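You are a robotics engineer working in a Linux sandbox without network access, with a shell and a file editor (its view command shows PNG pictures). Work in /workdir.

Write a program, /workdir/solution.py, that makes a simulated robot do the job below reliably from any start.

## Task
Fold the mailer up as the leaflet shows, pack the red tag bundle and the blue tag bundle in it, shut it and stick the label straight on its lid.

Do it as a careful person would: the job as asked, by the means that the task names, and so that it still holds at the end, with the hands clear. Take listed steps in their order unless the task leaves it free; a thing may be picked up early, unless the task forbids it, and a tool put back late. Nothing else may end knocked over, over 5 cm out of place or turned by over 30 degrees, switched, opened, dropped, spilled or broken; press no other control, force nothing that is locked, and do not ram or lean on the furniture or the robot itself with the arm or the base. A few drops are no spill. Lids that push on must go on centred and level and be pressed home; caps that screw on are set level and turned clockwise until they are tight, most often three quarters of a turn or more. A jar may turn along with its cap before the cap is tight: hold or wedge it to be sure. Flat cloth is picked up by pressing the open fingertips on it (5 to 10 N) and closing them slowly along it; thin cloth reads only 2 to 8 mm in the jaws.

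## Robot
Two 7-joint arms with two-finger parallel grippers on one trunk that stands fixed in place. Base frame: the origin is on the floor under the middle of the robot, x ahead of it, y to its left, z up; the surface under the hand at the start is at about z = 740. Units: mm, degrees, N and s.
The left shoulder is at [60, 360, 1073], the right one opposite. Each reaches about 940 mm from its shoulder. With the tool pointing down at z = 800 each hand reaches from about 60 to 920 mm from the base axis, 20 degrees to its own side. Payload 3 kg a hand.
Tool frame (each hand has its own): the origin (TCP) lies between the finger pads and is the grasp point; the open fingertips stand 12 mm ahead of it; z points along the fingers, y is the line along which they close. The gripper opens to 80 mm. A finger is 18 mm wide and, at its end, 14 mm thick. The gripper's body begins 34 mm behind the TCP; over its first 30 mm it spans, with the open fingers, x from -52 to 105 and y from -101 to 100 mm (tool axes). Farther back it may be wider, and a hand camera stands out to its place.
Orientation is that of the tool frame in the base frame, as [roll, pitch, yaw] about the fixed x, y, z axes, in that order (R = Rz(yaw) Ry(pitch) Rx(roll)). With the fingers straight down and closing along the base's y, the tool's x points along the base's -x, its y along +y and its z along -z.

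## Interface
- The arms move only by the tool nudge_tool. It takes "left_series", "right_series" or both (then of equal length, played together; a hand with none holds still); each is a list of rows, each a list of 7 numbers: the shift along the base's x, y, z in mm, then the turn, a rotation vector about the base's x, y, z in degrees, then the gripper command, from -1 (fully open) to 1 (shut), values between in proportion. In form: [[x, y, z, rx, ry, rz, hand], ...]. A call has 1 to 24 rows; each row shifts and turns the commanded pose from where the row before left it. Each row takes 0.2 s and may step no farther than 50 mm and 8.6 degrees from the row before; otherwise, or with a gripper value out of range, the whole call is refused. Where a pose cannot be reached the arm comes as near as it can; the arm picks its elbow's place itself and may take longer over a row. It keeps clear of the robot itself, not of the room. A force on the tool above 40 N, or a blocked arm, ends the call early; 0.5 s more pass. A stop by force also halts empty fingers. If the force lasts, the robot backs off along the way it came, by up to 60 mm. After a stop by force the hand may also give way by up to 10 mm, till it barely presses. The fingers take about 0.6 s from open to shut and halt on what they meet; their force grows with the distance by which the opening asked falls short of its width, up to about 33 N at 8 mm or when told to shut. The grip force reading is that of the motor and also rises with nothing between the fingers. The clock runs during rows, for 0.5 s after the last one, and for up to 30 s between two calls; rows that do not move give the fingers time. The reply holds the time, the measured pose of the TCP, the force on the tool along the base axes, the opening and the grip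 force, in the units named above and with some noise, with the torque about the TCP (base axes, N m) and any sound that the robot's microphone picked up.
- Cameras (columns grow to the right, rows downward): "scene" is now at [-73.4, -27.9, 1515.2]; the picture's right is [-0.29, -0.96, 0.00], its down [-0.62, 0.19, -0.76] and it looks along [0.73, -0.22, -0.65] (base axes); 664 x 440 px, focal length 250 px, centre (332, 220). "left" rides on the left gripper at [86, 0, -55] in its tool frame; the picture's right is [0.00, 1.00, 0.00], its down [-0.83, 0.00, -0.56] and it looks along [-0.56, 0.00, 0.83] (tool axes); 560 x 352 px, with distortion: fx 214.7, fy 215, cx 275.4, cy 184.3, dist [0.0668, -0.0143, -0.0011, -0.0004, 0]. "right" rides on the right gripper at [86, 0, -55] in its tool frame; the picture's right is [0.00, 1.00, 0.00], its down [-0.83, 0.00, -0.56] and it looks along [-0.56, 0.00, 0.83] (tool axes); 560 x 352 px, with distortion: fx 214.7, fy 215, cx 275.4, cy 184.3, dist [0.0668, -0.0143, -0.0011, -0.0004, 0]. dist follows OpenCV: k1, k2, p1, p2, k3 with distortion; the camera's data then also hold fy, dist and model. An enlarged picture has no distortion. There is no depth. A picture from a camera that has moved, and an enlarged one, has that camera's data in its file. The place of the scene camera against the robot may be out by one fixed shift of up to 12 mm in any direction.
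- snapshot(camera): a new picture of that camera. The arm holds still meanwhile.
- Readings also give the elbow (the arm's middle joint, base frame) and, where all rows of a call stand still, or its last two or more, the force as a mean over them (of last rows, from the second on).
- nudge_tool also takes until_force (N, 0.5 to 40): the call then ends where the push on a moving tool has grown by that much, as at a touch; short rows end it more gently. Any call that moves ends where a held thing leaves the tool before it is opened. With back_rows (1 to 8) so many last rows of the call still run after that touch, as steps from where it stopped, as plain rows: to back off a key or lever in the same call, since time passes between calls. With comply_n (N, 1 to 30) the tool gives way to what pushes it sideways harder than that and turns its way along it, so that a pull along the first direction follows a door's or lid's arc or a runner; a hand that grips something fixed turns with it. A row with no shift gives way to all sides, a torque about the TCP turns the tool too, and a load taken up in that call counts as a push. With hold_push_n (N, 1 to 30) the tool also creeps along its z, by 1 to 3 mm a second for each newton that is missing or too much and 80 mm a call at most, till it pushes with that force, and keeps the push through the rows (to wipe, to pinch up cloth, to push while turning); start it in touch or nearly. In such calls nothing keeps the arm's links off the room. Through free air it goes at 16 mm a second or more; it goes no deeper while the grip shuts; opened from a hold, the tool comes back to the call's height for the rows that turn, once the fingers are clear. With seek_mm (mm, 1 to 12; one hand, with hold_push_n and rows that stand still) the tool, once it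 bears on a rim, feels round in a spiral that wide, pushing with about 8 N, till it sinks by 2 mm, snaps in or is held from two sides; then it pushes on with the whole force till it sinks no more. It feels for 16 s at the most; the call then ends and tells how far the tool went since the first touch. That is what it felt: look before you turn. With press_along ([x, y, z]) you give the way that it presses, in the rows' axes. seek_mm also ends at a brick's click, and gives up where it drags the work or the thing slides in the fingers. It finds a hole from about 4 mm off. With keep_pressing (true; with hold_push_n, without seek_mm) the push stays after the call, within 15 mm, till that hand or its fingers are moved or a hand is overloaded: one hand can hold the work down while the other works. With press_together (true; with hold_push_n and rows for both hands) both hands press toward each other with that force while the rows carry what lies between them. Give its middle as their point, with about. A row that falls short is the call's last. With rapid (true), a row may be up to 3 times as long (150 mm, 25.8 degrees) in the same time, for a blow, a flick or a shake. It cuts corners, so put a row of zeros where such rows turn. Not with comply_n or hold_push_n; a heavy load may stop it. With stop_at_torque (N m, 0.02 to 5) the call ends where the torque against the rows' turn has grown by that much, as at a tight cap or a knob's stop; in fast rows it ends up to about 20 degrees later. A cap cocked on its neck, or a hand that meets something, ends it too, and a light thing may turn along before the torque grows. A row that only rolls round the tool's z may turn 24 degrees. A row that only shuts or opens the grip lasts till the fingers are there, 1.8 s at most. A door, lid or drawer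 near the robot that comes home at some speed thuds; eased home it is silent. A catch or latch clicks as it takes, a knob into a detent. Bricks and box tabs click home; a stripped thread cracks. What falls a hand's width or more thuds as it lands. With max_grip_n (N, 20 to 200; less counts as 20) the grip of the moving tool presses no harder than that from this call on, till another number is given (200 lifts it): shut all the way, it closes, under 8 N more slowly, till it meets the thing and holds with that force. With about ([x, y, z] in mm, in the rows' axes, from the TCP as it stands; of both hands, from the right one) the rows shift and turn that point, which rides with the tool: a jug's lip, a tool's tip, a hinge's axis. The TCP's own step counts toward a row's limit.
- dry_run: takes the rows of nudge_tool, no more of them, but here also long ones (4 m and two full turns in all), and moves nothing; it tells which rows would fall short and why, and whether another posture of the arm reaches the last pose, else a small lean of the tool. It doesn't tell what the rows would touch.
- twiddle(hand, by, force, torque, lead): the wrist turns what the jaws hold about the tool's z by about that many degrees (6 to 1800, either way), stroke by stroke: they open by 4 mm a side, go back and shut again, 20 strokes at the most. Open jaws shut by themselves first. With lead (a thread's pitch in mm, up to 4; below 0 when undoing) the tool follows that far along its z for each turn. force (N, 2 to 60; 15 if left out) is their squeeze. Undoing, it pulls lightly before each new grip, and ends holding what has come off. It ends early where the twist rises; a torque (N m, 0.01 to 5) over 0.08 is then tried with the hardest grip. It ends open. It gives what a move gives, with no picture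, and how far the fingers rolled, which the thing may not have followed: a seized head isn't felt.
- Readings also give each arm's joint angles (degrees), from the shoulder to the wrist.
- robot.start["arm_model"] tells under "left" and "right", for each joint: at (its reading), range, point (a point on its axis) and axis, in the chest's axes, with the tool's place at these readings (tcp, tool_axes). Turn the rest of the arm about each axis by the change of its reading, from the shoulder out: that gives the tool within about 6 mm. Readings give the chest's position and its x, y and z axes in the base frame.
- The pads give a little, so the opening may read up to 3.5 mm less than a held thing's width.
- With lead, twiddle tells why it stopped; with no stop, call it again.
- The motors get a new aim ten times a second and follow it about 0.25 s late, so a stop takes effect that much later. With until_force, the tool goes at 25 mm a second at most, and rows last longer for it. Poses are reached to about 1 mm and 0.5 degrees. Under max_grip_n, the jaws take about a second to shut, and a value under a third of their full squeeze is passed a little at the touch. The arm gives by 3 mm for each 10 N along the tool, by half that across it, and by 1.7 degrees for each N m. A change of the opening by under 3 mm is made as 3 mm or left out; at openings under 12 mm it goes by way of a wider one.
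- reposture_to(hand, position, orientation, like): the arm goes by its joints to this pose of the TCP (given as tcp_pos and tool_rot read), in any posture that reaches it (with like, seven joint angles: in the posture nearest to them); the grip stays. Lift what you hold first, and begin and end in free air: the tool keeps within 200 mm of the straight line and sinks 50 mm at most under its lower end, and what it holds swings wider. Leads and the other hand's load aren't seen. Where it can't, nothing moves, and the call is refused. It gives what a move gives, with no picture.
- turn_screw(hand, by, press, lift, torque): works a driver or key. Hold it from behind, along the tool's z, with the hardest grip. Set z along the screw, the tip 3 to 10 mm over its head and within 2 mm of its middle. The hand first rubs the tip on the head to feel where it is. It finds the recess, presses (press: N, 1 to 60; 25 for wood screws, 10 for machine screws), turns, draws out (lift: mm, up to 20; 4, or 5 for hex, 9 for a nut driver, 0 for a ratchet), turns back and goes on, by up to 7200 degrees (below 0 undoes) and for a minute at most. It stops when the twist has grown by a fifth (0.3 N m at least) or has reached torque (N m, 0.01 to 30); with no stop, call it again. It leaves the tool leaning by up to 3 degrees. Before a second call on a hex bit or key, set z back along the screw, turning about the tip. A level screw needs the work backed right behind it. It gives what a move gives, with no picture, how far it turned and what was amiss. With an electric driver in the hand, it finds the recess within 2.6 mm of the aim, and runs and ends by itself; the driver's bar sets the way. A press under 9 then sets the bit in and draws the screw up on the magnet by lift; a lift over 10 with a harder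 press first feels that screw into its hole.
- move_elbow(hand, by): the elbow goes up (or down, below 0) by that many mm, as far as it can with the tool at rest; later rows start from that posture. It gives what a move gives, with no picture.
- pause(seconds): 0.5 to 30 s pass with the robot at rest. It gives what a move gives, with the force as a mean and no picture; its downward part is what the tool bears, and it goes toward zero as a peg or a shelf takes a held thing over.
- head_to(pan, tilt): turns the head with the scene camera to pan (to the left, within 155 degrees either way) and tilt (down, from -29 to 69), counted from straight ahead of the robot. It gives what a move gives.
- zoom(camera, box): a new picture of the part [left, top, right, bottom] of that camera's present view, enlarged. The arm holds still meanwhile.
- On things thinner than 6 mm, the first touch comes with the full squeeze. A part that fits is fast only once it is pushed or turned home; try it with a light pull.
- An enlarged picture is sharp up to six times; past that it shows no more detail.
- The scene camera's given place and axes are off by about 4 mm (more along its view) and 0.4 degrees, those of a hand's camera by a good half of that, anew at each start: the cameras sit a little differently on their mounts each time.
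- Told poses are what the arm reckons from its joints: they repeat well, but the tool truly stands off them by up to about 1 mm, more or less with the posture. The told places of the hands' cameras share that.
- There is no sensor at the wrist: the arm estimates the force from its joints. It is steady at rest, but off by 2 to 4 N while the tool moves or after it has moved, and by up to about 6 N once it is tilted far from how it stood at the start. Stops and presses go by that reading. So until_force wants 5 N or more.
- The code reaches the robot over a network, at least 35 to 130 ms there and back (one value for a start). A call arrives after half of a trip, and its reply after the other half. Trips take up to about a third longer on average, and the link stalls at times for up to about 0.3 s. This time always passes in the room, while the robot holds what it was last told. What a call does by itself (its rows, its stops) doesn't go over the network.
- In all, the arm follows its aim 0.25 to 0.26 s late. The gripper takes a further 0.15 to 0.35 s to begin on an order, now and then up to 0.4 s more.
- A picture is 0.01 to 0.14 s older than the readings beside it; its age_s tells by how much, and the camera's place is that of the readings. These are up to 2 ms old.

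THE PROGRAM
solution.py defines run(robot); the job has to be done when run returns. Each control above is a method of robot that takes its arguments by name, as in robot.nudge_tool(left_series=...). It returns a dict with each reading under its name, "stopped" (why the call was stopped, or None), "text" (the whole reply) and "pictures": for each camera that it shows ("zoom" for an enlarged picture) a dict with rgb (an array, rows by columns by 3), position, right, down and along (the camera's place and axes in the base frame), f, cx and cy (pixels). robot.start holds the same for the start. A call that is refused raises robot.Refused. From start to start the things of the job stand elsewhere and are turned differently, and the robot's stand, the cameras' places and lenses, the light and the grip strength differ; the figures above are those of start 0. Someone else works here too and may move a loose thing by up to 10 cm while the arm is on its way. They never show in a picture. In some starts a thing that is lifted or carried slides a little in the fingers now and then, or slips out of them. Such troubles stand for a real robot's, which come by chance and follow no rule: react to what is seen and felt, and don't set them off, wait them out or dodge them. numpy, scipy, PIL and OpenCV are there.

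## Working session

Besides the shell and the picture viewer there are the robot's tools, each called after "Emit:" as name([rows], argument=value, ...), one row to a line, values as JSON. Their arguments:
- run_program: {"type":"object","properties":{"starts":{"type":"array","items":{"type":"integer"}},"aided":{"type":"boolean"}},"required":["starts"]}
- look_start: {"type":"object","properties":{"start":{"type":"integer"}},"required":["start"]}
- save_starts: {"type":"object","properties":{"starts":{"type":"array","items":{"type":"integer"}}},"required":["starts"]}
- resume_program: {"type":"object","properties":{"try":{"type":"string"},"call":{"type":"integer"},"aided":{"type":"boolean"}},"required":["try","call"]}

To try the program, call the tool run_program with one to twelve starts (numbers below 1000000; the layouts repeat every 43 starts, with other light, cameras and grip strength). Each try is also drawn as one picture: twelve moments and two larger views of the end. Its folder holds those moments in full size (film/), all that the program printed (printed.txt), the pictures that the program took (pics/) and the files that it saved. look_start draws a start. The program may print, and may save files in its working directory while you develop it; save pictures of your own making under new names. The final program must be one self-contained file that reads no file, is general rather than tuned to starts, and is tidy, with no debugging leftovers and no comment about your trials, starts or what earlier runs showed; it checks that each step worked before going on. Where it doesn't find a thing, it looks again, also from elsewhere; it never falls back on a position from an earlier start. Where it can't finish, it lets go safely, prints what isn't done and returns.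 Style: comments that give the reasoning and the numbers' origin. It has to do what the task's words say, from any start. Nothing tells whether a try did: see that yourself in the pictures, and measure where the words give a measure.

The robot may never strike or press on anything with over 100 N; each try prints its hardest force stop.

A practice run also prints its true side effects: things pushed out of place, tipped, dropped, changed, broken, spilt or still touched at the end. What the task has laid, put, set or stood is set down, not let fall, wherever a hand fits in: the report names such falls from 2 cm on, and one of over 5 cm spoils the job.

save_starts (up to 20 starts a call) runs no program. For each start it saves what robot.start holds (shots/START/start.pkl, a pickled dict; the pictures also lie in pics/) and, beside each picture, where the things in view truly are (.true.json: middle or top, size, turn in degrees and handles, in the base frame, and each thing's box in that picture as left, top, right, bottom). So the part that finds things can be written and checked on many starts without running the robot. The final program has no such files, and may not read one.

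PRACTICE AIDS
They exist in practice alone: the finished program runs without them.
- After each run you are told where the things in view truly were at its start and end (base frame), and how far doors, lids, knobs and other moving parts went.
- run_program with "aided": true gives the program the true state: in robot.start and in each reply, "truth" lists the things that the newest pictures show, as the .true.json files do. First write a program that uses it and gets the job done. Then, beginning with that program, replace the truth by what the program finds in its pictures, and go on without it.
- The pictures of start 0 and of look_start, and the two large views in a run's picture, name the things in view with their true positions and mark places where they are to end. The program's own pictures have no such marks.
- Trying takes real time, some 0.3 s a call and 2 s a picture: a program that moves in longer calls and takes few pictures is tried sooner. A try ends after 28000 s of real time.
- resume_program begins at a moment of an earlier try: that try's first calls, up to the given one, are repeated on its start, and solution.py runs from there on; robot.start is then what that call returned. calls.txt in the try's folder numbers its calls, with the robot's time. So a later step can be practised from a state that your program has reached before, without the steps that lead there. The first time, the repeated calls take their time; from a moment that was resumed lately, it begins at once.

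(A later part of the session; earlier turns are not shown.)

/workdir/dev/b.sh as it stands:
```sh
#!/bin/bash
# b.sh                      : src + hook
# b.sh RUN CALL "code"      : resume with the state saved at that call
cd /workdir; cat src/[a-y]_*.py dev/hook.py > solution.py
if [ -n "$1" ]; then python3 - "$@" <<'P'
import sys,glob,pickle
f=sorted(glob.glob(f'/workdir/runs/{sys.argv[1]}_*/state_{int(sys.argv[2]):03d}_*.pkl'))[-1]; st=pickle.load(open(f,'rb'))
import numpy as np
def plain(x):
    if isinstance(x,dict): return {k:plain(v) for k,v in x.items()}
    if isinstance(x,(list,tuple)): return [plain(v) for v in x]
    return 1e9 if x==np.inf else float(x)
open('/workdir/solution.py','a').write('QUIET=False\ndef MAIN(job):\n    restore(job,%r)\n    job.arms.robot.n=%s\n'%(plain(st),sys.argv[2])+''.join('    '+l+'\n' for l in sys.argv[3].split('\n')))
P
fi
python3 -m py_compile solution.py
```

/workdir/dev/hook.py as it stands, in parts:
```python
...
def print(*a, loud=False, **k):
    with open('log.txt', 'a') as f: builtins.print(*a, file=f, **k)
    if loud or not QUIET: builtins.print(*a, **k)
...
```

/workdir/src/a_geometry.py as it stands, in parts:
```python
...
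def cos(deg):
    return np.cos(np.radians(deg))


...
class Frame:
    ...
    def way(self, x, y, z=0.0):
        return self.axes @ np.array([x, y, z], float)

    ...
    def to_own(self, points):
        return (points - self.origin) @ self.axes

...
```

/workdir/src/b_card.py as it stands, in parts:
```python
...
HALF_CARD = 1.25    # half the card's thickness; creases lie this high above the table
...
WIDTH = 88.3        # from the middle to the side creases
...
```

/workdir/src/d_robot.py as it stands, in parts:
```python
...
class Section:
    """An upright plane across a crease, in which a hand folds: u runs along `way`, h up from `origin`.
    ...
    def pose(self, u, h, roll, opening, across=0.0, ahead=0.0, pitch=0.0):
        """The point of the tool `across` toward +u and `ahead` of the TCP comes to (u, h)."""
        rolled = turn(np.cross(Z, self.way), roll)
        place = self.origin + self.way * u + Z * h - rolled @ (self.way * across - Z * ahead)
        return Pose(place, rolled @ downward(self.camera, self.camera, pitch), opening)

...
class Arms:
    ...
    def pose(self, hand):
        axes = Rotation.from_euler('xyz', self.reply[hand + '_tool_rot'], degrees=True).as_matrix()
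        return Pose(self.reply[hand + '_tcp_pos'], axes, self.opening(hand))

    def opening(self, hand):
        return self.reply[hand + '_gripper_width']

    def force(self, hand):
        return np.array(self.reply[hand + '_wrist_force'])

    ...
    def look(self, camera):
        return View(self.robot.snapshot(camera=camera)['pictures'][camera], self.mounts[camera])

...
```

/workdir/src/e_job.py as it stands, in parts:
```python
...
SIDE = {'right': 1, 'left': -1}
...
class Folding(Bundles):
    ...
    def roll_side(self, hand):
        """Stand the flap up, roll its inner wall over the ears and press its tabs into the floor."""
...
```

Emit:
run_program(starts=[1,6,34], aided=true)

```text
start 1: the program ran to its end; ended at 662 s after 308 calls; force stops 0; side effects: order label is still touched; picture: runs/110_start1/film.png
truly, at the start (base frame, mm): mailer middle [617.0, -200.0, 741.0], turned -105.0 degrees; red tag bundle middle [562.0, 92.0, 748.0], turned 98.0 degrees; mailer inside top [621.0, -201.0, 743.0], turned -105.0 degrees; blue tag bundle middle [708.0, 180.0, 748.0], turned -44.0 degrees; label middle [648.0, -492.0, 815.0], turned -115.0 degrees; mailer right front ear middle [511.0, -284.0, 741.0], turned to -0.0 degrees (shut 90.0, open 0.0); mailer right wall top middle [579.0, -344.0, 741.0], turned to 0.0 degrees (shut 90.0, open 0.0); mailer right outer wall middle [587.0, -313.0, 741.0], turned to -0.0 degrees (shut 90.0, open 0.0); mailer right inner wall middle [571.0, -374.0, 741.0], turned to 0.0 degrees (shut 90.0, open 0.0); mailer right back ear middle [667.0, -326.0, 741.0], turned to 0.0 degrees (shut 90.0, open 0.0); mailer front wall middle [538.0, -179.0, 741.0], turned to 0.0 degrees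 (shut 90.0, open 0.0); mailer back wall middle [697.0, -221.0, 741.0], turned to -0.0 degrees (shut 90.0, open 0.0); label feeder middle [685.0, -510.0, 777.0], turned -115.0 degrees; mailer right lid wing middle [750.0, -337.0, 741.0], turned to 0.0 degrees (shut 90.0, open 0.0); mailer left front ear middle [567.0, -74.0, 741.0], turned to -0.0 degrees (shut 90.0, open 0.0); mailer lid middle [775.0, -242.0, 741.0], turned to -0.0 degrees (shut 90.0, open 0.0)
truly, at the end (base frame, mm): mailer middle [594.0, -54.0, 741.0], turned -109.0 degrees; red tag bundle middle [603.0, -27.0, 751.0], turned 161.0 degrees; mailer inside top [598.0, -56.0, 743.0], turned -109.0 degrees; blue tag bundle middle [584.0, -84.0, 751.0], turned -19.0 degrees; label middle [484.0, -358.0, 990.0], turned -139.0 degrees; mailer left wall top middle [622.0, 26.0, 798.0], turned to 90.5 degrees (shut 90.0, open 0.0); mailer lid middle [595.0, -55.0, 796.0], turned to 91.5 degrees (shut 90.0, open 0.0); mailer left lid wing middle [620.0, 19.0, 776.0], turned to 88.9 degrees (shut 90.0, open 0.0); mailer left inner wall middle [620.0, 23.0, 770.0], turned to 88.8 degrees (shut 90.0, open 0.0); mailer left outer wall middle [623.0, 29.0, 770.0], turned to 89.5 degrees (shut 90.0, open 0.0); mailer left front ear middle [593.0, 36.0, 769.0], turned to 89.5 degrees (shut 90.0, open 0.0); mailer left back ear middle [650.0, 17.0, 768.0], turned to 89.5 degrees (shut 90.0, open 0.0); mailer tuck flap middle [546.0, -38.0, 769.0], turned to 88.0 degrees (shut 90.0, open 0.0); mailer front wall middle [543.0, -37.0, 770.0], turned to 89.6 degrees (shut 90.0, open 0.0); mailer back wall middle [645.0, -72.0, 770.0], turned to 90.9 degrees (shut 90.0, open 0.0); mailer right wall top middle [567.0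, -135.0, 799.0], turned to 88.9 degrees (shut 90.0, open 0.0)
truly, parts that move: mailer right front ear turns from 90 (shut) to 0 (open) degrees: -0 at the start, -58 to 137.2 on the way, 89.5 at the end; mailer right wall top turns from 90 (shut) to 0 (open) degrees: 0 at the start, -0.1 to 91.5 on the way, 88.9 at the end; mailer right outer wall turns from 90 (shut) to 0 (open) degrees: -0 at the start, -0 to 90.4 on the way, 89.5 at the end; mailer right inner wall turns from 90 (shut) to 0 (open) degrees: 0 at the start, 0 to 108.1 on the way, 90.4 at the end; mailer right back ear turns from 90 (shut) to 0 (open) degrees: 0 at the start, -7.8 to 129 on the way, 89.5 at the end; mailer front wall turns from 90 (shut) to 0 (open) degrees: 0 at the start, 0 to 157.3 on the way, 89.6 at the end; mailer back wall turns from 90 (shut) to 0 (open) degrees: -0 at the start, -0 to 91.3 on the way, 90.9 at the end; mailer right lid wing turns from 90 (shut) to 0 (open) degrees: 0 at the start, -1.3 to 153.8 on the way, 88.9 at the end

start 6: the program ran to its end; ended at 189 s after 133 calls; force stops 0; side effects: none; picture: runs/110_start6/film.png
truly, at the start (base frame, mm): mailer middle [514.0, -87.0, 741.0], turned 114.0 degrees; red tag bundle middle [412.0, 217.0, 748.0], turned 177.0 degrees; mailer inside top [510.0, -89.0, 743.0], turned 114.0 degrees; blue tag bundle middle [592.0, 102.0, 748.0], turned 129.0 degrees; label middle [405.0, -515.0, 815.0], turned -73.0 degrees; label feeder middle [444.0, -503.0, 777.0], turned -73.0 degrees; mailer left inner wall middle [588.0, -251.0, 741.0], turned to 0.0 degrees (shut 90.0, open 0.0); mailer left wall top middle [575.0, -223.0, 741.0], turned to 0.0 degrees (shut 90.0, open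 0.0); mailer left back ear middle [485.0, -219.0, 741.0], turned to 0.0 degrees (shut 90.0, open 0.0); mailer left outer wall middle [562.0, -194.0, 741.0], turned to -0.0 degrees (shut 90.0, open 0.0); mailer right front ear middle [544.0, 45.0, 741.0], turned to -0.0 degrees (shut 90.0, open 0.0); mailer left lid wing middle [405.0, -243.0, 741.0], turned to 0.0 degrees (shut 90.0, open 0.0); mailer right inner wall middle [440.0, 77.0, 741.0], turned to 0.0 degrees (shut 90.0, open 0.0); mailer right wall top middle [453.0, 49.0, 741.0], turned to 0.0 degrees (shut 90.0, open 0.0); mailer right outer wall middle [466.0, 20.0, 741.0], turned to -0.0 degrees (shut 90.0, open 0.0); mailer left front ear middle [633.0, -153.0, 741.0], turned to -0.0 degrees (shut 90.0, open 0.0)
truly, at the end (base frame, mm): mailer middle [367.0, 88.0, 742.0], turned -85.0 degrees; red tag bundle middle [657.0, 421.0, 748.0], turned -180.0 degrees; mailer inside top [371.0, 88.0, 743.0], turned -85.0 degrees; blue tag bundle middle [657.0, 341.0, 748.0], turned -180.0 degrees; label middle [405.0, -515.0, 815.0], turned -73.0 degrees; mailer back wall middle [449.0, 95.0, 742.0], turned to -0.0 degrees (shut 90.0, open 0.0); mailer front wall middle [285.0, 80.0, 742.0], turned to 0.0 degrees (shut 90.0, open 0.0); mailer left back ear middle [438.0, 203.0, 742.0], turned to 0.0 degrees (shut 90.0, open 0.0); mailer right front ear middle [296.0, -28.0, 742.0], turned to 0.1 degrees (shut 90.0, open 0.0); mailer lid middle [530.0, 103.0, 741.0], turned to 0.0 degrees (shut 90.0, open 0.0); mailer left lid wing middle [522.0, 200.0, 742.0], turned to 0.1 degrees (shut 90.0, open 0.0); mailer left outer wall middle [356.0, 204.0, 741.0], turned to -0.0 degrees (shut 90.0, open 0.0);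 mailer right outer wall middle [377.0, -29.0, 742.0], turned to 0.0 degrees (shut 90.0, open 0.0); mailer left wall top middle [354.0, 236.0, 742.0], turned to 0.1 degrees (shut 90.0, open 0.0); mailer right wall top middle [380.0, -60.0, 742.0], turned to 0.1 degrees (shut 90.0, open 0.0); mailer right back ear middle [458.0, -13.0, 742.0], turned to 0.0 degrees (shut 90.0, open 0.0)
truly, parts that move: mailer left inner wall turns from 90 (shut) to 0 (open) degrees: 0 at the start, 0 to 0.1 on the way, 0.1 at the end; mailer left wall top turns from 90 (shut) to 0 (open) degrees: 0 at the start, 0 to 0.1 on the way, 0.1 at the end; mailer left back ear turns from 90 (shut) to 0 (open) degrees: 0 at the start, 0 to 0.1 on the way, 0 at the end; mailer left outer wall turns from 90 (shut) to 0 (open) degrees: -0 at the start, -0 to -0 on the way, -0 at the end; mailer right front ear turns from 90 (shut) to 0 (open) degrees: -0 at the start, -0 to 0.1 on the way, 0.1 at the end; mailer left lid wing turns from 90 (shut) to 0 (open) degrees: 0 at the start, 0 to 0.1 on the way, 0.1 at the end; mailer right inner wall turns from 90 (shut) to 0 (open) degrees: 0 at the start, 0 to 0 on the way, 0 at the end; mailer right wall top turns from 90 (shut) to 0 (open) degrees: 0 at the start, 0 to 0.1 on the way, 0.1 at the end
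   !130 ["right hand out of reach, approached as far as the arm can: row 5 (row 5: the arm would meet the robot's body; short by 1"]
TROUBLE 130 the left and right hand stopped: out of reach [('front_wall', 975)]
left [-48.2  86.6  25.5] [ 0.7 -0.8  2.4] 79.8 [-28.  49.  50. 122. -24.  60.  45.]
right [  49.5 -113.6   15.3] [ 0.8 -1.3 -1.8] 45.9 [ 62.  25.   0. 141. -93.  23.  58.]

start 34: the program ran to its end; ended at 610 s after 290 calls; force stops 4, the hardest at 44 N; side effects: order box left inner is still touched; order box flap is still touched; picture: runs/110_start34/film.png
truly, at the start (base frame, mm): mailer middle [488.0, -69.0, 741.0], turned -65.0 degrees; red tag bundle middle [451.0, 339.0, 748.0], turned 71.0 degrees; mailer inside top [492.0, -68.0, 743.0], turned -65.0 degrees; blue tag bundle middle [739.0, 232.0, 748.0], turned 16.0 degrees; label middle [650.0, -268.0, 815.0], turned -83.0 degrees; label feeder middle [690.0, -263.0, 777.0], turned -83.0 degrees; mailer left lid wing middle [597.0, 88.0, 741.0], turned to 0.0 degrees (shut 90.0, open 0.0); mailer right inner wall middle [564.0, -233.0, 741.0], turned to 0.0 degrees (shut 90.0, open 0.0); mailer left back ear middle [517.0, 63.0, 741.0], turned to 0.0 degrees (shut 90.0, open 0.0); mailer right wall top middle [550.0, -205.0, 741.0], turned to 0.0 degrees (shut 90.0, open 0.0); mailer left inner wall middle [413.0, 94.0, 741.0], turned to 0.0 degrees (shut 90.0, open 0.0); mailer right outer wall middle [537.0, -176.0, 741.0], turned to -0.0 degrees (shut 90.0, open 0.0); mailer left wall top middle [426.0, 66.0, 741.0], turned to 0.0 degrees (shut 90.0, open 0.0); mailer right back ear middle [607.0, -134.0, 741.0], turned to 0.0 degrees (shut 90.0, open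 0.0); mailer left outer wall middle [439.0, 37.0, 741.0], turned to -0.0 degrees (shut 90.0, open 0.0); head plate middle [540.0, 497.0, 758.0], turned 0.0 degrees
truly, at the end (base frame, mm): mailer middle [543.0, 27.0, 741.0], turned -126.0 degrees; red tag bundle middle [555.0, 53.0, 751.0], turned 147.0 degrees; mailer inside top [546.0, 25.0, 743.0], turned -126.0 degrees; blue tag bundle middle [525.0, 1.0, 751.0], turned -36.0 degrees; label middle [650.0, -268.0, 815.0], turned -83.0 degrees; mailer tuck flap middle [568.0, 9.0, 898.0], turned to 102.6 degrees (shut 90.0, open 0.0); mailer lid middle [587.0, -4.0, 851.0], turned to -1.5 degrees (shut 90.0, open 0.0); mailer left inner wall middle [604.0, 113.0, 791.0], turned to 60.2 degrees (shut 90.0, open 0.0); mailer left wall top middle [620.0, 136.0, 780.0], turned to 64.3 degrees (shut 90.0, open 0.0); mailer left back ear middle [618.0, 80.0, 768.0], turned to 85.5 degrees (shut 90.0, open 0.0); mailer left lid wing middle [616.0, 71.0, 852.0], turned to 88.9 degrees (shut 90.0, open 0.0); mailer left outer wall middle [608.0, 118.0, 759.0], turned to 37.3 degrees (shut 90.0, open 0.0); mailer left front ear middle [569.0, 116.0, 769.0], turned to 85.1 degrees (shut 90.0, open 0.0); mailer right lid wing middle [524.0, -57.0, 852.0], turned to 82.7 degrees (shut 90.0, open 0.0); mailer back wall middle [587.0, -4.0, 770.0], turned to 90.4 degrees (shut 90.0, open 0.0); mailer right wall top middle [493.0, -42.0, 799.0], turned to 88.9 degrees (shut 90.0, open 0.0)
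truly, parts that move: mailer left lid wing turns from 90 (shut) to 0 (open) degrees: 0 at the start, -1.3 to 159.5 on the way, 88.9 at the end; mailer right inner wall turns from 90 (shut) to 0 (open) degrees: 0 at the start, 0 to 110.3 on the way, 90.3 at the end; mailer left back ear turns from 90 (shut) to 0 (open) degrees: 0 at the start, -1.2 to 130 on the way, 85.5 at the end; mailer right wall top turns from 90 (shut) to 0 (open) degrees: 0 at the start, -0.1 to 95 on the way, 88.9 at the end; mailer left inner wall turns from 90 (shut) to 0 (open) degrees: 0 at the start, 0 to 111 on the way, 60.2 at the end; mailer right outer wall turns from 90 (shut) to 0 (open) degrees: -0 at the start, -0.6 to 90.4 on the way, 89.5 at the end; mailer left wall top turns from 90 (shut) to 0 (open) degrees: 0 at the start, 0 to 99.4 on the way, 64.3 at the end; mailer right back ear turns from 90 (shut) to 0 (open) degrees: 0 at the start, -6.7 to 125.4 on the way, 89.5 at the end
   !271 ['stopped in row 7 (left hand): the force on the tool passed its limit at 40 N (the readings are from after the stop); the']
   !285 ['stopped in row 10 (right hand): the force on the tool passed its limit at 43 N (the readings are from after the stop); t']
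   !286 ['stopped in row 4 (right hand): the force on the tool passed its limit at 44 N (the readings are from after the stop); th']
   !287 ['stopped in row 8 (right hand): the force on the tool passed its limit at 40 N (the readings are from after the stop); th']
TROUBLE 287 the right and left hand stopped: stopped in row 8 (right hand): the force on the tool passed its limit at 40 N (the readings are from after the stop); the commanded pose is now the measured one [('shut', 1285)]
left [-100.2    3.    69. ] [-1.1 -1.   2.1] 76.0 [  -8.   43.   27.  106.   30.   42. -118.]
right [ -1.2 -16.3 134. ] [-1.  -1.8  3.5] 44.5 [ 37.  28.  -2. 113.  18.  32. -51.]
```

```bash
cd /workdir; sed -n '/roll_side r/,$p' runs/110_start34/log.txt | cut -c1-170 | head -32; echo; grep follow runs/110_start6/log.txt; tail -5 runs/110_start1/log.txt
```

```text
165 roll_side r
  171 measure r err -2.8,0.7,-0.0 n193 b0.00  | BW=88 FW=88 L=3 RBE=89 RFE=89 RIW=90 ROW=90 RWT=89 TF=-3
173 change_sides
  175 measure l err -1.6,1.6,0.1 n205 b0.00  | LFE=-32 L=4 RBE=90 RWT=89
  190 measure l err -3.2,1.2,0.1 n216 b0.00 LBE~72 LFE~84 | LBE=74 LFE=86 L=4 RBE=90 RWT=89
190 ears l
  199 measure l err -1.8,1.5,-0.1 n196 b0.01 LO~47 | BW=90 LOW=45 LWT=3 L=4 RBE=90 RIW=90 RWT=89
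199 raise_side l
221 roll_side l
  224 measure l err -1.1,1.2,0.1 n171 b0.00  | LBE=90 LFE=90 LIW=109 LOW=90 LWT=70 L=4 RBE=90 RWT=89
230 wing l
  235 measure r err -2.8,0.8,-0.2 n141 b0.00  | LBE=90 LLW=89 LWT=70 L=3 RBE=90 RFE=90 RIW=90 ROW=90 RWT=89
241 wing r
242 wings
254 crease_tuck q [ -3. -21.   2. 147.   1.  54.  -2.]
  259 take_bundle b -0.4,0.8,-0.2 w37.4
264 pack b
  269 take_bundle r -0.3,0.7,0.0 w39.0
   !271 ['stopped in row 7 (left hand): the force on the tool passed its limit at 40 N (the readings are from after the stop); the']
275 pack r
  277 measure r err -2.4,1.7,-0.6 n137 b0.00 L~-11 T~59 | LFE=85 LIW=65 LLW=89 LOW=40 LWT=55 RBE=90 RFE=90 RIW=90 RLW=83 ROW=90 RWT=89
   !285 ['stopped in row 10 (right hand): the force on the tool passed its limit at 43 N (the readings are from after the stop); t']
   !286 ['stopped in row 4 (right hand): the force on the tool passed its limit at 44 N (the readings are from after the stop); th']
   !287 ['stopped in row 8 (right hand): the force on the tool passed its limit at 40 N (the readings are from after the stop); th']
TROUBLE 287 the right and left hand stopped: stopped in row 8 (right hand): the force on the tool passed its limit at 40 N (the readings are from after the stop); the com
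left [-100.2    3.    69. ] [-1.1 -1.   2.1] 76.0 [  -8.   43.   27.  106.   30.   42. -118.]
right [ -1.2 -16.3 134. ] [-1.  -1.8  3.5] 44.5 [ 37.  28.  -2. 113.  18.  32. -51.]
BW=90 LBE=86 LFE=85 LIW=60 LLW=89 LOW=37 LWT=64 RLW=83 RWT=89 TF=104
BW=90 LBE=86 LFE=85 LIW=60 LLW=89 LOW=37 LWT=64 RLW=83 RWT=89 TF=103
BW=90 LBE=86 LFE=85 LIW=60 LLW=89 LOW=37 LWT=64 RLW=83 RWT=89 TF=103

  30 follow_blank (516.8, -85.6) turned 114.0 d11 -0.2,3.1,-0.0
  37 follow_blank (504.8, 54.5) turned 114.1 d3 0.6,2.7,-0.1
  40 follow_blank (503.6, 53.3) turned 114.1 d2 1.3,1.1,-0.1
  50 follow_blank (510.0, 73.2) turned 152.6 d54 11.6,-0.5,0.4
  53 follow_blank (501.9, 78.7) turned 152.2 d10 1.8,0.6,0.8
  60 follow_blank (484.0, 90.5) turned -178.8 d79 3.0,1.4,-0.2
  66 follow_blank (490.9, 83.5) turned -178.7 d10 9.7,-5.7,-0.3
  73 follow_blank (457.4, 78.9) turned -142.4 d57 3.1,0.1,0.4
  76 follow_blank (457.4, 78.6) turned -142.5 d0 2.9,-0.2,0.5
  83 follow_blank (445.1, 54.6) turned -99.6 d42 2.1,-2.8,0.6
  86 follow_blank (444.2, 54.6) turned -99.5 d1 2.0,-1.9,0.5
  96 follow_blank (377.1, 88.1) turned -83.7 d14 -5.9,-9.5,-0.3
  99 follow_blank (369.4, 95.0) turned -83.7 d10 1.7,-2.6,-0.3
  106 follow_blank (358.0, 106.7) turned -95.4 d12 2.0,-2.8,0.4
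  109 follow_blank (357.6, 106.2) turned -95.4 d1 1.5,-2.5,0.4
  116 follow_blank (368.8, 89.4) turned -84.9 d6 1.3,-1.9,-0.1
  259 measure r err -0.4,0.3,-0.5 n159 b0.00 L~-13 T~59 | LFE=90 LIW=89 LLW=88 LOW=90 LWT=90 RBE=90 RFE=90 RIW=90 RLW=87 ROW=90 RWT=89
  274 measure r err -1.8,0.5,-0.6 n276 b0.00 L~86 | BW=91 FW=90 L=92 RBE=90 RFE=90 RIW=90 RLW=89 ROW=90 RWT=89 TF=88
274 shut q [ 23.   9.  -8. 138.   2.  33. -58.]
284 take_label q [-27.  15.  18. 131. -92.  33.  12.]
308 stick_label
```

```bash
cd /workdir; dev/b.sh 110_start34 199 "trace(job,('left',),'l',only=range(4,14)); job.roll_side('left')" 2>&1 | tail -1; sed -i 's/runs\/{sys.argv\[1\]}_\*\//runs\/{sys.argv[1]}*\//' dev/b.sh; dev/b.sh 110_start34 199 "trace(job,('left',),'l',only=range(4,14)); job.roll_side('left')"
```

```text
IndexError: list index out of range
```

Emit:
resume_program(try="runs/110_start34", call=199, aided=true)

```text
start 34: the program ran to its end; ended at 457 s after 34 calls; force stops 2, the hardest at 40 N; side effects: order box flap is still touched; picture: runs/111_start34/film.png
truly, at the start (base frame, mm): mailer middle [488.0, -69.0, 741.0], turned -65.0 degrees; red tag bundle middle [451.0, 339.0, 748.0], turned 71.0 degrees; mailer inside top [492.0, -68.0, 743.0], turned -65.0 degrees; blue tag bundle middle [739.0, 232.0, 748.0], turned 16.0 degrees; label middle [650.0, -268.0, 815.0], turned -83.0 degrees; label feeder middle [690.0, -263.0, 777.0], turned -83.0 degrees; mailer left lid wing middle [597.0, 88.0, 741.0], turned to 0.0 degrees (shut 90.0, open 0.0); mailer right inner wall middle [564.0, -233.0, 741.0], turned to 0.0 degrees (shut 90.0, open 0.0); mailer left back ear middle [517.0, 63.0, 741.0], turned to 0.0 degrees (shut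 90.0, open 0.0); mailer right wall top middle [550.0, -205.0, 741.0], turned to 0.0 degrees (shut 90.0, open 0.0); mailer left inner wall middle [413.0, 94.0, 741.0], turned to 0.0 degrees (shut 90.0, open 0.0); mailer right outer wall middle [537.0, -176.0, 741.0], turned to -0.0 degrees (shut 90.0, open 0.0); mailer left wall top middle [426.0, 66.0, 741.0], turned to 0.0 degrees (shut 90.0, open 0.0); mailer right back ear middle [607.0, -134.0, 741.0], turned to 0.0 degrees (shut 90.0, open 0.0); mailer left outer wall middle [439.0, 37.0, 741.0], turned to -0.0 degrees (shut 90.0, open 0.0); head plate middle [540.0, 497.0, 758.0], turned 0.0 degrees
truly, at the end (base frame, mm): mailer middle [597.0, 12.0, 742.0], turned -108.0 degrees; red tag bundle middle [707.0, 340.0, 748.0], turned 180.0 degrees; mailer inside top [600.0, 10.0, 743.0], turned -108.0 degrees; blue tag bundle middle [710.0, 420.0, 748.0], turned 0.0 degrees; label middle [650.0, -268.0, 815.0], turned -83.0 degrees; mailer left wall top middle [623.0, 93.0, 799.0], turned to 90.8 degrees (shut 90.0, open 0.0); mailer left inner wall middle [622.0, 89.0, 770.0], turned to 88.5 degrees (shut 90.0, open 0.0); mailer left outer wall middle [624.0, 96.0, 770.0], turned to 89.5 degrees (shut 90.0, open 0.0); mailer left front ear middle [594.0, 102.0, 769.0], turned to 89.5 degrees (shut 90.0, open 0.0); mailer tuck flap middle [640.0, -3.0, 928.0], turned to -2.9 degrees (shut 90.0, open 0.0); mailer front wall middle [545.0, 29.0, 770.0], turned to 89.6 degrees (shut 90.0, open 0.0); mailer right lid wing middle [614.0, -97.0, 852.0], turned to -1.3 degrees (shut 90.0, open 0.0); mailer lid middle [644.0, -4.0, 851.0], turned to 4.1 degrees (shut 90.0, open 0.0); mailer back wall middle [648.0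, -5.0, 770.0], turned to 90.1 degrees (shut 90.0, open 0.0); mailer right wall top middle [570.0, -69.0, 799.0], turned to 89.0 degrees (shut 90.0, open 0.0); mailer right inner wall middle [571.0, -66.0, 771.0], turned to 90.2 degrees (shut 90.0, open 0.0)
truly, parts that move: mailer left lid wing turns from 90 (shut) to 0 (open) degrees: 0 at the start, -1.3 to 0.1 on the way, -1.3 at the end; mailer right inner wall turns from 90 (shut) to 0 (open) degrees: 0 at the start, 0 to 110.3 on the way, 90.2 at the end; mailer left back ear turns from 90 (shut) to 0 (open) degrees: 0 at the start, -1.2 to 129 on the way, 89.5 at the end; mailer right wall top turns from 90 (shut) to 0 (open) degrees: 0 at the start, -0.1 to 95 on the way, 89 at the end; mailer left inner wall turns from 90 (shut) to 0 (open) degrees: 0 at the start, 0 to 111.2 on the way, 88.5 at the end; mailer right outer wall turns from 90 (shut) to 0 (open) degrees: -0 at the start, -0.6 to 90.4 on the way, 89.5 at the end; mailer left wall top turns from 90 (shut) to 0 (open) degrees: 0 at the start, 0 to 99.4 on the way, 90.8 at the end; mailer right back ear turns from 90 (shut) to 0 (open) degrees: 0 at the start, -6.7 to 125.4 on the way, 89.5 at the end
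  > t04 l [-65.9  -7.7  38.3] e[0.4 0.3 1.9] F[0.6 0.4 2.8] w50.3 
       BW=89 FW=90 LBE=90 LFE=90 LIW=29 LOW=90 LWT=99 L=4 @-0.8,1.8,-0.1 t0
  > t05 l [-77.2  -8.3  30.7] e[ 0.1 -0.3  0.3] F[-0.  -0.9 -0.2] w26.1 
       BW=90 FW=90 LBE=90 LFE=90 LIW=58 LOW=90 LWT=99 L=5 TF=-3 @-0.2,3.1,-0.1 t0
  > t06 l [-85.3  -8.   33. ] e[-0.5  0.   1.6] F[-0.3  1.6 -1.8] w9.0 
       BW=90 FW=90 LBE=90 LFE=90 LIW=111 LOW=90 LWT=69 L=5 TF=-3 @-0.2,3.1,-0.1 t0
  > t07 l [-85.4  -7.5  32.9] e[-0.1  0.5 12.6] F[-3.3 -9.9 22.5] w9.4 
       BW=90 FW=90 LBE=90 LFE=90 LIW=110 LOW=90 LWT=70 L=5 TF=-3 @-0.5,4.0,-0.1 t0
  > t08 l [-86.1  -8.1  33. ] e[-0.8 -0.1 12.7] F[ 0.6 -0.8 -1.3] w11.3 
       BW=90 FW=90 LBE=90 LFE=90 LIW=107 LOW=90 LWT=70 L=5 TF=-3 @-1.1,2.8,-0.1 t0
   !214 ['stopped in row 3 (left hand): the force on the tool passed its limit at 40 N (the readings are from after the stop); the']
  > t09 l [-85.6  -6.   27.3] e[ 0.2  2.  11. ] F[-0.9 -5.3 19.1] w11.7 
       BW=90 FW=90 LBE=90 LFE=90 LIW=107 LOW=90 LWT=70 L=5 TF=-3 @-1.5,3.7,-0.1 t0
  > t10 l [-85.   -8.3  28.7] e[-0.2 -0.3 -0.7] F[-0.   0.4 -5.2] w11.3 
       BW=90 FW=90 LBE=90 LFE=90 LIW=107 LOW=90 LWT=70 L=5 @-0.5,0.9,-0.1 t1
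  > t11 l [-84.8  -8.3  30.4] e[ 0.  -0.3 -1. ] F[-1.2  0.  -3. ] w9.0 
       BW=90 FW=90 LBE=90 LFE=90 LIW=111 LOW=90 LWT=69 L=6 TF=-3 @0.4,1.2,-0.1 t2
  > t12 l [-85.8  -6.7  27.8] e[0.5 1.3 7.6] F[-1.1 -3.8 11.7] w9.4 
       BW=90 FW=90 LBE=90 LFE=90 LIW=109 LOW=90 LWT=71 L=5 TF=-3 @-0.2,3.1,-0.1 t0
  > t13 l [-85.8  -6.5  27.7] e[0.5 1.5 7.5] F[ 2.2 -0.7 -2.9] w11.3 
       BW=90 FW=90 LBE=90 LFE=90 LIW=108 LOW=90 LWT=70 L=4 TF=-3 @-1.1,2.8,-0.1 t0
   !226 ['stopped in row 2 (left hand): the force on the tool passed its limit at 40 N (the readings are from after the stop); the']
   !231 ['heard: click, click']
233 roll_side l
```

```bash
cd /workdir; cat >> dev/hook.py <<'P'
def wallpeek(job, hand, tag):
    a = job.arms; spy = a.robot; a.look(hand); T = spy.fresh; g = lambda n: T['mailer %s %s' % (hand, n)]['now']
    try: o, t, i = g('outer wall'), g('wall top'), g('inner wall'); x = 88.3 + 57 * cos(o) + 6.7 * cos(o + t) + 57 * cos(o + t + i); s = 'O%.1f T%.1f I%.1f tab%.1f' % (o, t, i, x)
    except KeyError: s = '?'
    p = job.box.to_own(a.pose(hand).place); print(' ', tag, 'z%.1f e%.1f' % (p[2], (a.pose(hand).place - a.aim[hand].place)[2]), 'F', a.force(hand) @ job.box.axes, 'w%.1f' % a.opening(hand), s)
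def upto_home(job, hand):
    class Stop(Exception): pass
    f = job.arms.move; n = [0]
    def w(*a, **k):
        f(*a, **k); n[0] += 1
        if n[0] == 5: raise Stop
    job.arms.move = w
    try: job.roll_side(hand)
    except Stop: job.arms.move = f
    s = SIDE[hand]; section = Section(job.box(WIDTH * s, -8), job.box.way(-s, 0), job.box.way(0, -1))
    return lambda z, roll, opening: section.pose(-HALF_CARD, z, roll, opening, -4.75, -34)
P
dev/b.sh 110_start34 199 "h='left'; home=upto_home(job,h); a=job.arms
def do(tag,*ps,**k):
    a.go(h,[home(*p) for p in ps],**k); wallpeek(job,h,tag); return 'click' in a.heard
do('14',*[(66,0,14)]*4)
do('press',(62,0,14),(59,0,14),(57,0,14),(55,0,14),(55,0,14))
do('again',(55,0,14),(55,0,14))
for r in (1.5,3,4.5,6):
    if do('roll%.1f'%r,(55,r,14),(55,r,14)): break
else:
    do('back',(55,0,14),(55,0,14))
    do('shut',*[(55,0,0)]*4)
    do('deeper',(53,0,0),(51,0,0),(51,0,0))"
```

```text
(no output)
```

Emit:
resume_program(try="runs/110_start34", call=199, aided=true)

```text
start 34: the program ran to its end; ended at 442 s after 27 calls; force stops 0; side effects: order box flap is still touched; order box left side is still touched; order box left inner is still touched; picture: runs/112_start34/film.png
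truly, at the start (base frame, mm): mailer middle [488.0, -69.0, 741.0], turned -65.0 degrees; red tag bundle middle [451.0, 339.0, 748.0], turned 71.0 degrees; mailer inside top [492.0, -68.0, 743.0], turned -65.0 degrees; blue tag bundle middle [739.0, 232.0, 748.0], turned 16.0 degrees; label middle [650.0, -268.0, 815.0], turned -83.0 degrees; label feeder middle [690.0, -263.0, 777.0], turned -83.0 degrees; mailer left lid wing middle [597.0, 88.0, 741.0], turned to 0.0 degrees (shut 90.0, open 0.0); mailer right inner wall middle [564.0, -233.0, 741.0], turned to 0.0 degrees (shut 90.0, open 0.0); mailer left back ear middle [517.0, 63.0, 741.0], turned to 0.0 degrees (shut 90.0, open 0.0); mailer right wall top middle [550.0, -205.0, 741.0], turned to 0.0 degrees (shut 90.0, open 0.0); mailer left inner wall middle [413.0, 94.0, 741.0], turned to 0.0 degrees (shut 90.0, open 0.0); mailer right outer wall middle [537.0, -176.0, 741.0], turned to -0.0 degrees (shut 90.0, open 0.0); mailer left wall top middle [426.0, 66.0, 741.0], turned to 0.0 degrees (shut 90.0, open 0.0); mailer right back ear middle [607.0, -134.0, 741.0], turned to 0.0 degrees (shut 90.0, open 0.0); mailer left outer wall middle [439.0, 37.0, 741.0], turned to -0.0 degrees (shut 90.0, open 0.0); head plate middle [540.0, 497.0, 758.0], turned 0.0 degrees
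truly, at the end (base frame, mm): mailer middle [597.0, 10.0, 742.0], turned -108.0 degrees; red tag bundle middle [707.0, 340.0, 748.0], turned 180.0 degrees; mailer inside top [601.0, 9.0, 743.0], turned -108.0 degrees; blue tag bundle middle [710.0, 420.0, 748.0], turned 0.0 degrees; label middle [650.0, -268.0, 815.0], turned -83.0 degrees; mailer left outer wall middle [625.0, 94.0, 770.0], turned to 90.0 degrees (shut 90.0, open 0.0); mailer left inner wall middle [623.0, 88.0, 772.0], turned to 103.7 degrees (shut 90.0, open 0.0); mailer left front ear middle [594.0, 101.0, 769.0], turned to 89.5 degrees (shut 90.0, open 0.0); mailer left wall top middle [623.0, 91.0, 799.0], turned to 76.7 degrees (shut 90.0, open 0.0); mailer tuck flap middle [640.0, -3.0, 928.0], turned to -3.6 degrees (shut 90.0, open 0.0); mailer front wall middle [546.0, 27.0, 770.0], turned to 89.0 degrees (shut 90.0, open 0.0); mailer right lid wing middle [615.0, -98.0, 852.0], turned to -1.3 degrees (shut 90.0, open 0.0); mailer lid middle [645.0, -5.0, 851.0], turned to 5.7 degrees (shut 90.0, open 0.0); mailer back wall middle [649.0, -6.0, 770.0], turned to 89.5 degrees (shut 90.0, open 0.0); mailer right wall top middle [571.0, -71.0, 799.0], turned to 89.0 degrees (shut 90.0, open 0.0); mailer right inner wall middle [572.0, -67.0, 771.0], turned to 90.2 degrees (shut 90.0, open 0.0)
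truly, parts that move: mailer left lid wing turns from 90 (shut) to 0 (open) degrees: 0 at the start, -1.3 to 0 on the way, -1.3 at the end; mailer right inner wall turns from 90 (shut) to 0 (open) degrees: 0 at the start, 0 to 90.2 on the way, 90.2 at the end; mailer left back ear turns from 90 (shut) to 0 (open) degrees: 0 at the start, 0 to 90 on the way, 89.5 at the end; mailer right wall top turns from 90 (shut) to 0 (open) degrees: 0 at the start, 0 to 89.1 on the way, 89 at the end; mailer left inner wall turns from 90 (shut) to 0 (open) degrees: 0 at the start, 0 to 106.5 on the way, 103.7 at the end; mailer right outer wall turns from 90 (shut) to 0 (open) degrees: -0 at the start, -0 to -0 on the way, -0 at the end; mailer left wall top turns from 90 (shut) to 0 (open) degrees: 0 at the start, 0 to 99.5 on the way, 76.7 at the end; mailer right back ear turns from 90 (shut) to 0 (open) degrees: 0 at the start, 0 to 89.5 on the way, 89.5 at the end
   !206 ['stopped in row 4 (left hand): the held thing left the tool; the commanded pose is now the measured one']
  14 z32.4 e0.4 F [ 0.3  1.  -4.3] w14.4 O89.6 T70.0 I106.1 tab78.1
  press z27.3 e6.3 F [ 0.6 -2.9 10.6] w14.4 O89.6 T70.4 I105.6 tab78.0
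  again z27.3 e6.3 F [ 0.7 -2.4 10.5] w14.4 O89.6 T70.4 I105.6 tab78.0
  roll1.5 z27.3 e6.4 F [ 0.2 -1.7  9.8] w14.4 O90.1 T69.9 I106.1 tab78.0
  roll3.0 z27.6 e6.8 F [ 1.9 -1.1 10.2] w14.8 O90.4 T69.4 I106.5 tab77.9
  roll4.5 z27.6 e6.9 F [5.5 0.2 9.2] w14.8 O90.4 T69.4 I106.5 tab77.9
  roll6.0 z27.5 e6.8 F [ 6.8 -2.3  8.8] w14.8 O89.7 T70.6 I105.9 tab78.5
  back z27.4 e6.4 F [3.4 0.3 8.5] w14.4 O89.6 T70.4 I106.0 tab78.4
  shut z27.2 e6.2 F [ 0.7 -1.  10.8] w9.4 O90.0 T76.4 I104.0 tab82.2
  deeper z27.2 e10.2 F [ 0.5 -3.7 16.1] w9.4 O90.0 T76.7 I103.7 tab82.2
```

```bash
cd /workdir; dev/b.sh 110_start34 199 "h='left'; home=upto_home(job,h); a=job.arms
def do(tag,*ps,**k):
    a.go(h,[home(*p) for p in ps],**k); wallpeek(job,h,tag); return 'click' in a.heard
do('press',*[(66,0,14)]*3,(62,0,14),(59,0,14),(56,0,14),(53,0,14),(53,0,14))
do('shut',*[(53,0,0)]*4)
for z in (51,49,47,45):
    if do('deeper%d'%z,(z,0,0),(z,0,0)): break
else:
    do('open',*[(45,0,13)]*4)
    do('still',*[(45,0,13)]*2)
    do('deeper',(44,0,13),(44,0,13))"
```

```text
(no output)
```

Emit:
resume_program(try="runs/110_start34", call=199, aided=true)

```text
start 34: the program ran to its end; ended at 434 s after 13 calls; force stops 0; side effects: order box flap is still touched; order box left side is still touched; order box left inner is still touched; order box left roll is still touched; picture: runs/113_start34/film.png
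truly, at the start (base frame, mm): mailer middle [488.0, -69.0, 741.0], turned -65.0 degrees; red tag bundle middle [451.0, 339.0, 748.0], turned 71.0 degrees; mailer inside top [492.0, -68.0, 743.0], turned -65.0 degrees; blue tag bundle middle [739.0, 232.0, 748.0], turned 16.0 degrees; label middle [650.0, -268.0, 815.0], turned -83.0 degrees; label feeder middle [690.0, -263.0, 777.0], turned -83.0 degrees; mailer left lid wing middle [597.0, 88.0, 741.0], turned to 0.0 degrees (shut 90.0, open 0.0); mailer right inner wall middle [564.0, -233.0, 741.0], turned to 0.0 degrees (shut 90.0, open 0.0); mailer left back ear middle [517.0, 63.0, 741.0], turned to 0.0 degrees (shut 90.0, open 0.0); mailer right wall top middle [550.0, -205.0, 741.0], turned to 0.0 degrees (shut 90.0, open 0.0); mailer left inner wall middle [413.0, 94.0, 741.0], turned to 0.0 degrees (shut 90.0, open 0.0); mailer right outer wall middle [537.0, -176.0, 741.0], turned to -0.0 degrees (shut 90.0, open 0.0); mailer left wall top middle [426.0, 66.0, 741.0], turned to 0.0 degrees (shut 90.0, open 0.0); mailer right back ear middle [607.0, -134.0, 741.0], turned to 0.0 degrees (shut 90.0, open 0.0); mailer left outer wall middle [439.0, 37.0, 741.0], turned to -0.0 degrees (shut 90.0, open 0.0); head plate middle [540.0, 497.0, 758.0], turned 0.0 degrees
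truly, at the end (base frame, mm): mailer middle [598.0, 10.0, 742.0], turned -108.0 degrees; red tag bundle middle [707.0, 340.0, 748.0], turned 180.0 degrees; mailer inside top [602.0, 9.0, 743.0], turned -108.0 degrees; blue tag bundle middle [710.0, 420.0, 748.0], turned 0.0 degrees; label middle [650.0, -268.0, 815.0], turned -83.0 degrees; mailer left outer wall middle [625.0, 94.0, 770.0], turned to 90.0 degrees (shut 90.0, open 0.0); mailer left inner wall middle [623.0, 88.0, 770.0], turned to 89.9 degrees (shut 90.0, open 0.0); mailer left front ear middle [595.0, 100.0, 769.0], turned to 89.5 degrees (shut 90.0, open 0.0); mailer left wall top middle [624.0, 91.0, 798.0], turned to 90.6 degrees (shut 90.0, open 0.0); mailer tuck flap middle [640.0, -3.0, 928.0], turned to -3.6 degrees (shut 90.0, open 0.0); mailer front wall middle [546.0, 27.0, 770.0], turned to 89.6 degrees (shut 90.0, open 0.0); mailer right lid wing middle [615.0, -98.0, 852.0], turned to -1.3 degrees (shut 90.0, open 0.0); mailer lid middle [645.0, -5.0, 851.0], turned to 5.0 degrees (shut 90.0, open 0.0); mailer back wall middle [649.0, -7.0, 770.0], turned to 90.1 degrees (shut 90.0, open 0.0); mailer right wall top middle [571.0, -71.0, 799.0], turned to 89.0 degrees (shut 90.0, open 0.0); mailer right inner wall middle [573.0, -67.0, 771.0], turned to 90.2 degrees (shut 90.0, open 0.0)
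truly, parts that move: mailer left lid wing turns from 90 (shut) to 0 (open) degrees: 0 at the start, -1.3 to 0 on the way, -1.3 at the end; mailer right inner wall turns from 90 (shut) to 0 (open) degrees: 0 at the start, 0 to 90.2 on the way, 90.2 at the end; mailer left back ear turns from 90 (shut) to 0 (open) degrees: 0 at the start, 0 to 90 on the way, 89.5 at the end; mailer right wall top turns from 90 (shut) to 0 (open) degrees: 0 at the start, 0 to 89.1 on the way, 89 at the end; mailer left inner wall turns from 90 (shut) to 0 (open) degrees: 0 at the start, 0 to 90.9 on the way, 89.9 at the end; mailer right outer wall turns from 90 (shut) to 0 (open) degrees: -0 at the start, -0 to -0 on the way, -0 at the end; mailer left wall top turns from 90 (shut) to 0 (open) degrees: 0 at the start, 0 to 99.5 on the way, 90.6 at the end; mailer right back ear turns from 90 (shut) to 0 (open) degrees: 0 at the start, 0 to 89.5 on the way, 89.5 at the end
   !206 ['heard: click, click', 'stopped in row 6 (left hand): the held thing left the tool; the commanded pose is now the measured one']
  press z25.4 e6.4 F [-0.1 -5.4 12.1] w14.4 O90.0 T89.5 I90.5 tab81.6
  shut z25.1 e6.1 F [-0.2 -4.  10.2] w9.4 O90.0 T90.6 I89.9 tab82.1
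  deeper51 z25.1 e8.1 F [ 0.2 -5.3 14.3] w9.4 O90.0 T90.6 I89.9 tab82.1
```

```bash
cd /workdir; sed -i "s/s = 'O%.1f T%.1f I%.1f tab%.1f' % (o, t, i, x)/s = 'O%.1f T%.1f I%.1f tab%.1f' % (o, t, i, x) + ''.join(' %s%.1f' % (n[7], T[n]['now']) for n in ('mailer back wall', 'mailer front wall', 'mailer lid') if n in T)/" dev/hook.py
dev/b.sh 110_start34 199 "h='left'; home=upto_home(job,h); a=job.arms
def do(tag,*ps,**k):
    a.go(h,[home(*p) for p in ps],**k); wallpeek(job,h,tag); return 'click' in a.heard
do('14',*[(66,0,14)]*4)
do('press',(62,0,14),(59,0,14),(57,0,14),(55,0,14),(55,0,14))
for k in range(4):
    a.go('right',[a.aim['right'].shifted(job.box.way(0,3))]*2); wallpeek(job,h,'back')
    if 'click' in a.heard: break"
```

```text
(no output)
```

Emit:
resume_program(try="runs/110_start34", call=199, aided=true)

```text
start 34: the program ran to its end; ended at 437 s after 20 calls; force stops 1, the hardest at 40 N; side effects: order box flap is still touched; order box left inner is still touched; order box left roll is still touched; picture: runs/114_start34/film.png
truly, at the start (base frame, mm): mailer middle [488.0, -69.0, 741.0], turned -65.0 degrees; red tag bundle middle [451.0, 339.0, 748.0], turned 71.0 degrees; mailer inside top [492.0, -68.0, 743.0], turned -65.0 degrees; blue tag bundle middle [739.0, 232.0, 748.0], turned 16.0 degrees; label middle [650.0, -268.0, 815.0], turned -83.0 degrees; label feeder middle [690.0, -263.0, 777.0], turned -83.0 degrees; mailer left lid wing middle [597.0, 88.0, 741.0], turned to 0.0 degrees (shut 90.0, open 0.0); mailer right inner wall middle [564.0, -233.0, 741.0], turned to 0.0 degrees (shut 90.0, open 0.0); mailer left back ear middle [517.0, 63.0, 741.0], turned to 0.0 degrees (shut 90.0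, open 0.0); mailer right wall top middle [550.0, -205.0, 741.0], turned to 0.0 degrees (shut 90.0, open 0.0); mailer left inner wall middle [413.0, 94.0, 741.0], turned to 0.0 degrees (shut 90.0, open 0.0); mailer right outer wall middle [537.0, -176.0, 741.0], turned to -0.0 degrees (shut 90.0, open 0.0); mailer left wall top middle [426.0, 66.0, 741.0], turned to 0.0 degrees (shut 90.0, open 0.0); mailer right back ear middle [607.0, -134.0, 741.0], turned to 0.0 degrees (shut 90.0, open 0.0); mailer left outer wall middle [439.0, 37.0, 741.0], turned to -0.0 degrees (shut 90.0, open 0.0); head plate middle [540.0, 497.0, 758.0], turned 0.0 degrees
truly, at the end (base frame, mm): mailer middle [602.0, 9.0, 741.0], turned -108.0 degrees; red tag bundle middle [707.0, 340.0, 748.0], turned 180.0 degrees; mailer inside top [606.0, 8.0, 743.0], turned -108.0 degrees; blue tag bundle middle [710.0, 420.0, 748.0], turned 0.0 degrees; label middle [650.0, -268.0, 815.0], turned -83.0 degrees; mailer left outer wall middle [629.0, 94.0, 770.0], turned to 89.6 degrees (shut 90.0, open 0.0); mailer left inner wall middle [626.0, 85.0, 773.0], turned to 104.6 degrees (shut 90.0, open 0.0); mailer left front ear middle [599.0, 100.0, 769.0], turned to 89.5 degrees (shut 90.0, open 0.0); mailer left wall top middle [628.0, 91.0, 800.0], turned to 70.8 degrees (shut 90.0, open 0.0); mailer left back ear middle [657.0, 81.0, 769.0], turned to 89.5 degrees (shut 90.0, open 0.0); mailer tuck flap middle [650.0, -6.0, 928.0], turned to -0.5 degrees (shut 90.0, open 0.0); mailer front wall middle [550.0, 26.0, 770.0], turned to 89.6 degrees (shut 90.0, open 0.0); mailer right lid wing middle [623.0, -100.0, 852.0], turned to -1.3 degrees (shut 90.0, open 0.0); mailer lid middle [652.0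, -7.0, 851.0], turned to 2.2 degrees (shut 90.0, open 0.0); mailer back wall middle [653.0, -7.0, 770.0], turned to 89.5 degrees (shut 90.0, open 0.0); mailer right wall top middle [576.0, -72.0, 799.0], turned to 89.0 degrees (shut 90.0, open 0.0)
truly, parts that move: mailer left lid wing turns from 90 (shut) to 0 (open) degrees: 0 at the start, -1.3 to 0 on the way, -1.3 at the end; mailer right inner wall turns from 90 (shut) to 0 (open) degrees: 0 at the start, 0 to 90.2 on the way, 90.2 at the end; mailer left back ear turns from 90 (shut) to 0 (open) degrees: 0 at the start, 0 to 90 on the way, 89.5 at the end; mailer right wall top turns from 90 (shut) to 0 (open) degrees: 0 at the start, 0 to 89.1 on the way, 89 at the end; mailer left inner wall turns from 90 (shut) to 0 (open) degrees: 0 at the start, 0 to 105.8 on the way, 104.6 at the end; mailer right outer wall turns from 90 (shut) to 0 (open) degrees: -0 at the start, -0 to -0 on the way, -0 at the end; mailer left wall top turns from 90 (shut) to 0 (open) degrees: 0 at the start, 0 to 99.5 on the way, 70.8 at the end; mailer right back ear turns from 90 (shut) to 0 (open) degrees: 0 at the start, 0 to 89.5 on the way, 89.5 at the end
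   !206 ['stopped in row 4 (left hand): the held thing left the tool; the commanded pose is now the measured one']
  14 z32.7 e0.7 F [ 0.8  0.1 -2.5] w14.4 O89.6 T70.0 I105.8 tab77.8 b89.6 f89.6 l4.2
  press z27.7 e6.7 F [ 0.4 -3.3 10.4] w14.4 O89.6 T70.4 I105.3 tab77.7 b89.6 f89.6 l4.6
  back z27.7 e6.7 F [ 2.3 -2.1 10. ] w14.4 O89.6 T70.5 I105.3 tab77.8 b89.6 f89.6 l3.0
  back z27.7 e6.7 F [ 2.4 -2.7 10.1] w14.4 O89.6 T70.5 I105.2 tab77.7 b89.6 f89.6 l1.6
  back z27.7 e6.7 F [ 2.3 -2.4 10.9] w14.4 O89.5 T70.5 I105.1 tab77.6 b89.6 f89.6 l0.3
   !217 ['stopped in row 2 (left hand): the force on the tool passed its limit at 40 N (the readings are from after the stop); the']
  back z27.2 e6.2 F [ 1.7 -0.7 10.6] w14.4 O89.6 T70.8 I104.6 tab77.4 b89.5 f89.6 l2.2
```

```bash
cd /workdir; dev/b.sh 110_start34 199 "h='left'; home=upto_home(job,h); a=job.arms
def do(tag,*ps,**k):
    a.go(h,[home(*p) for p in ps],**k); wallpeek(job,h,tag); return 'click' in a.heard
do('14',*[(66,0,14)]*4)
do('press',(62,0,14),(59,0,14),(56,0,14),(54,0,14),(52,0,14),(52,0,14))
for k in range(3):
    if do('shut',*[(52,0,0)]*4): break
    if do('open',*[(52,0,13)]*4): break
    if do('still',*[(52,0,13)]*2): break
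    if do('deeper',(51,0,13),(50,0,13),(50,0,13)): break
    do('back',(52,0,13),(52,0,13))"
```

```text
(no output)
```

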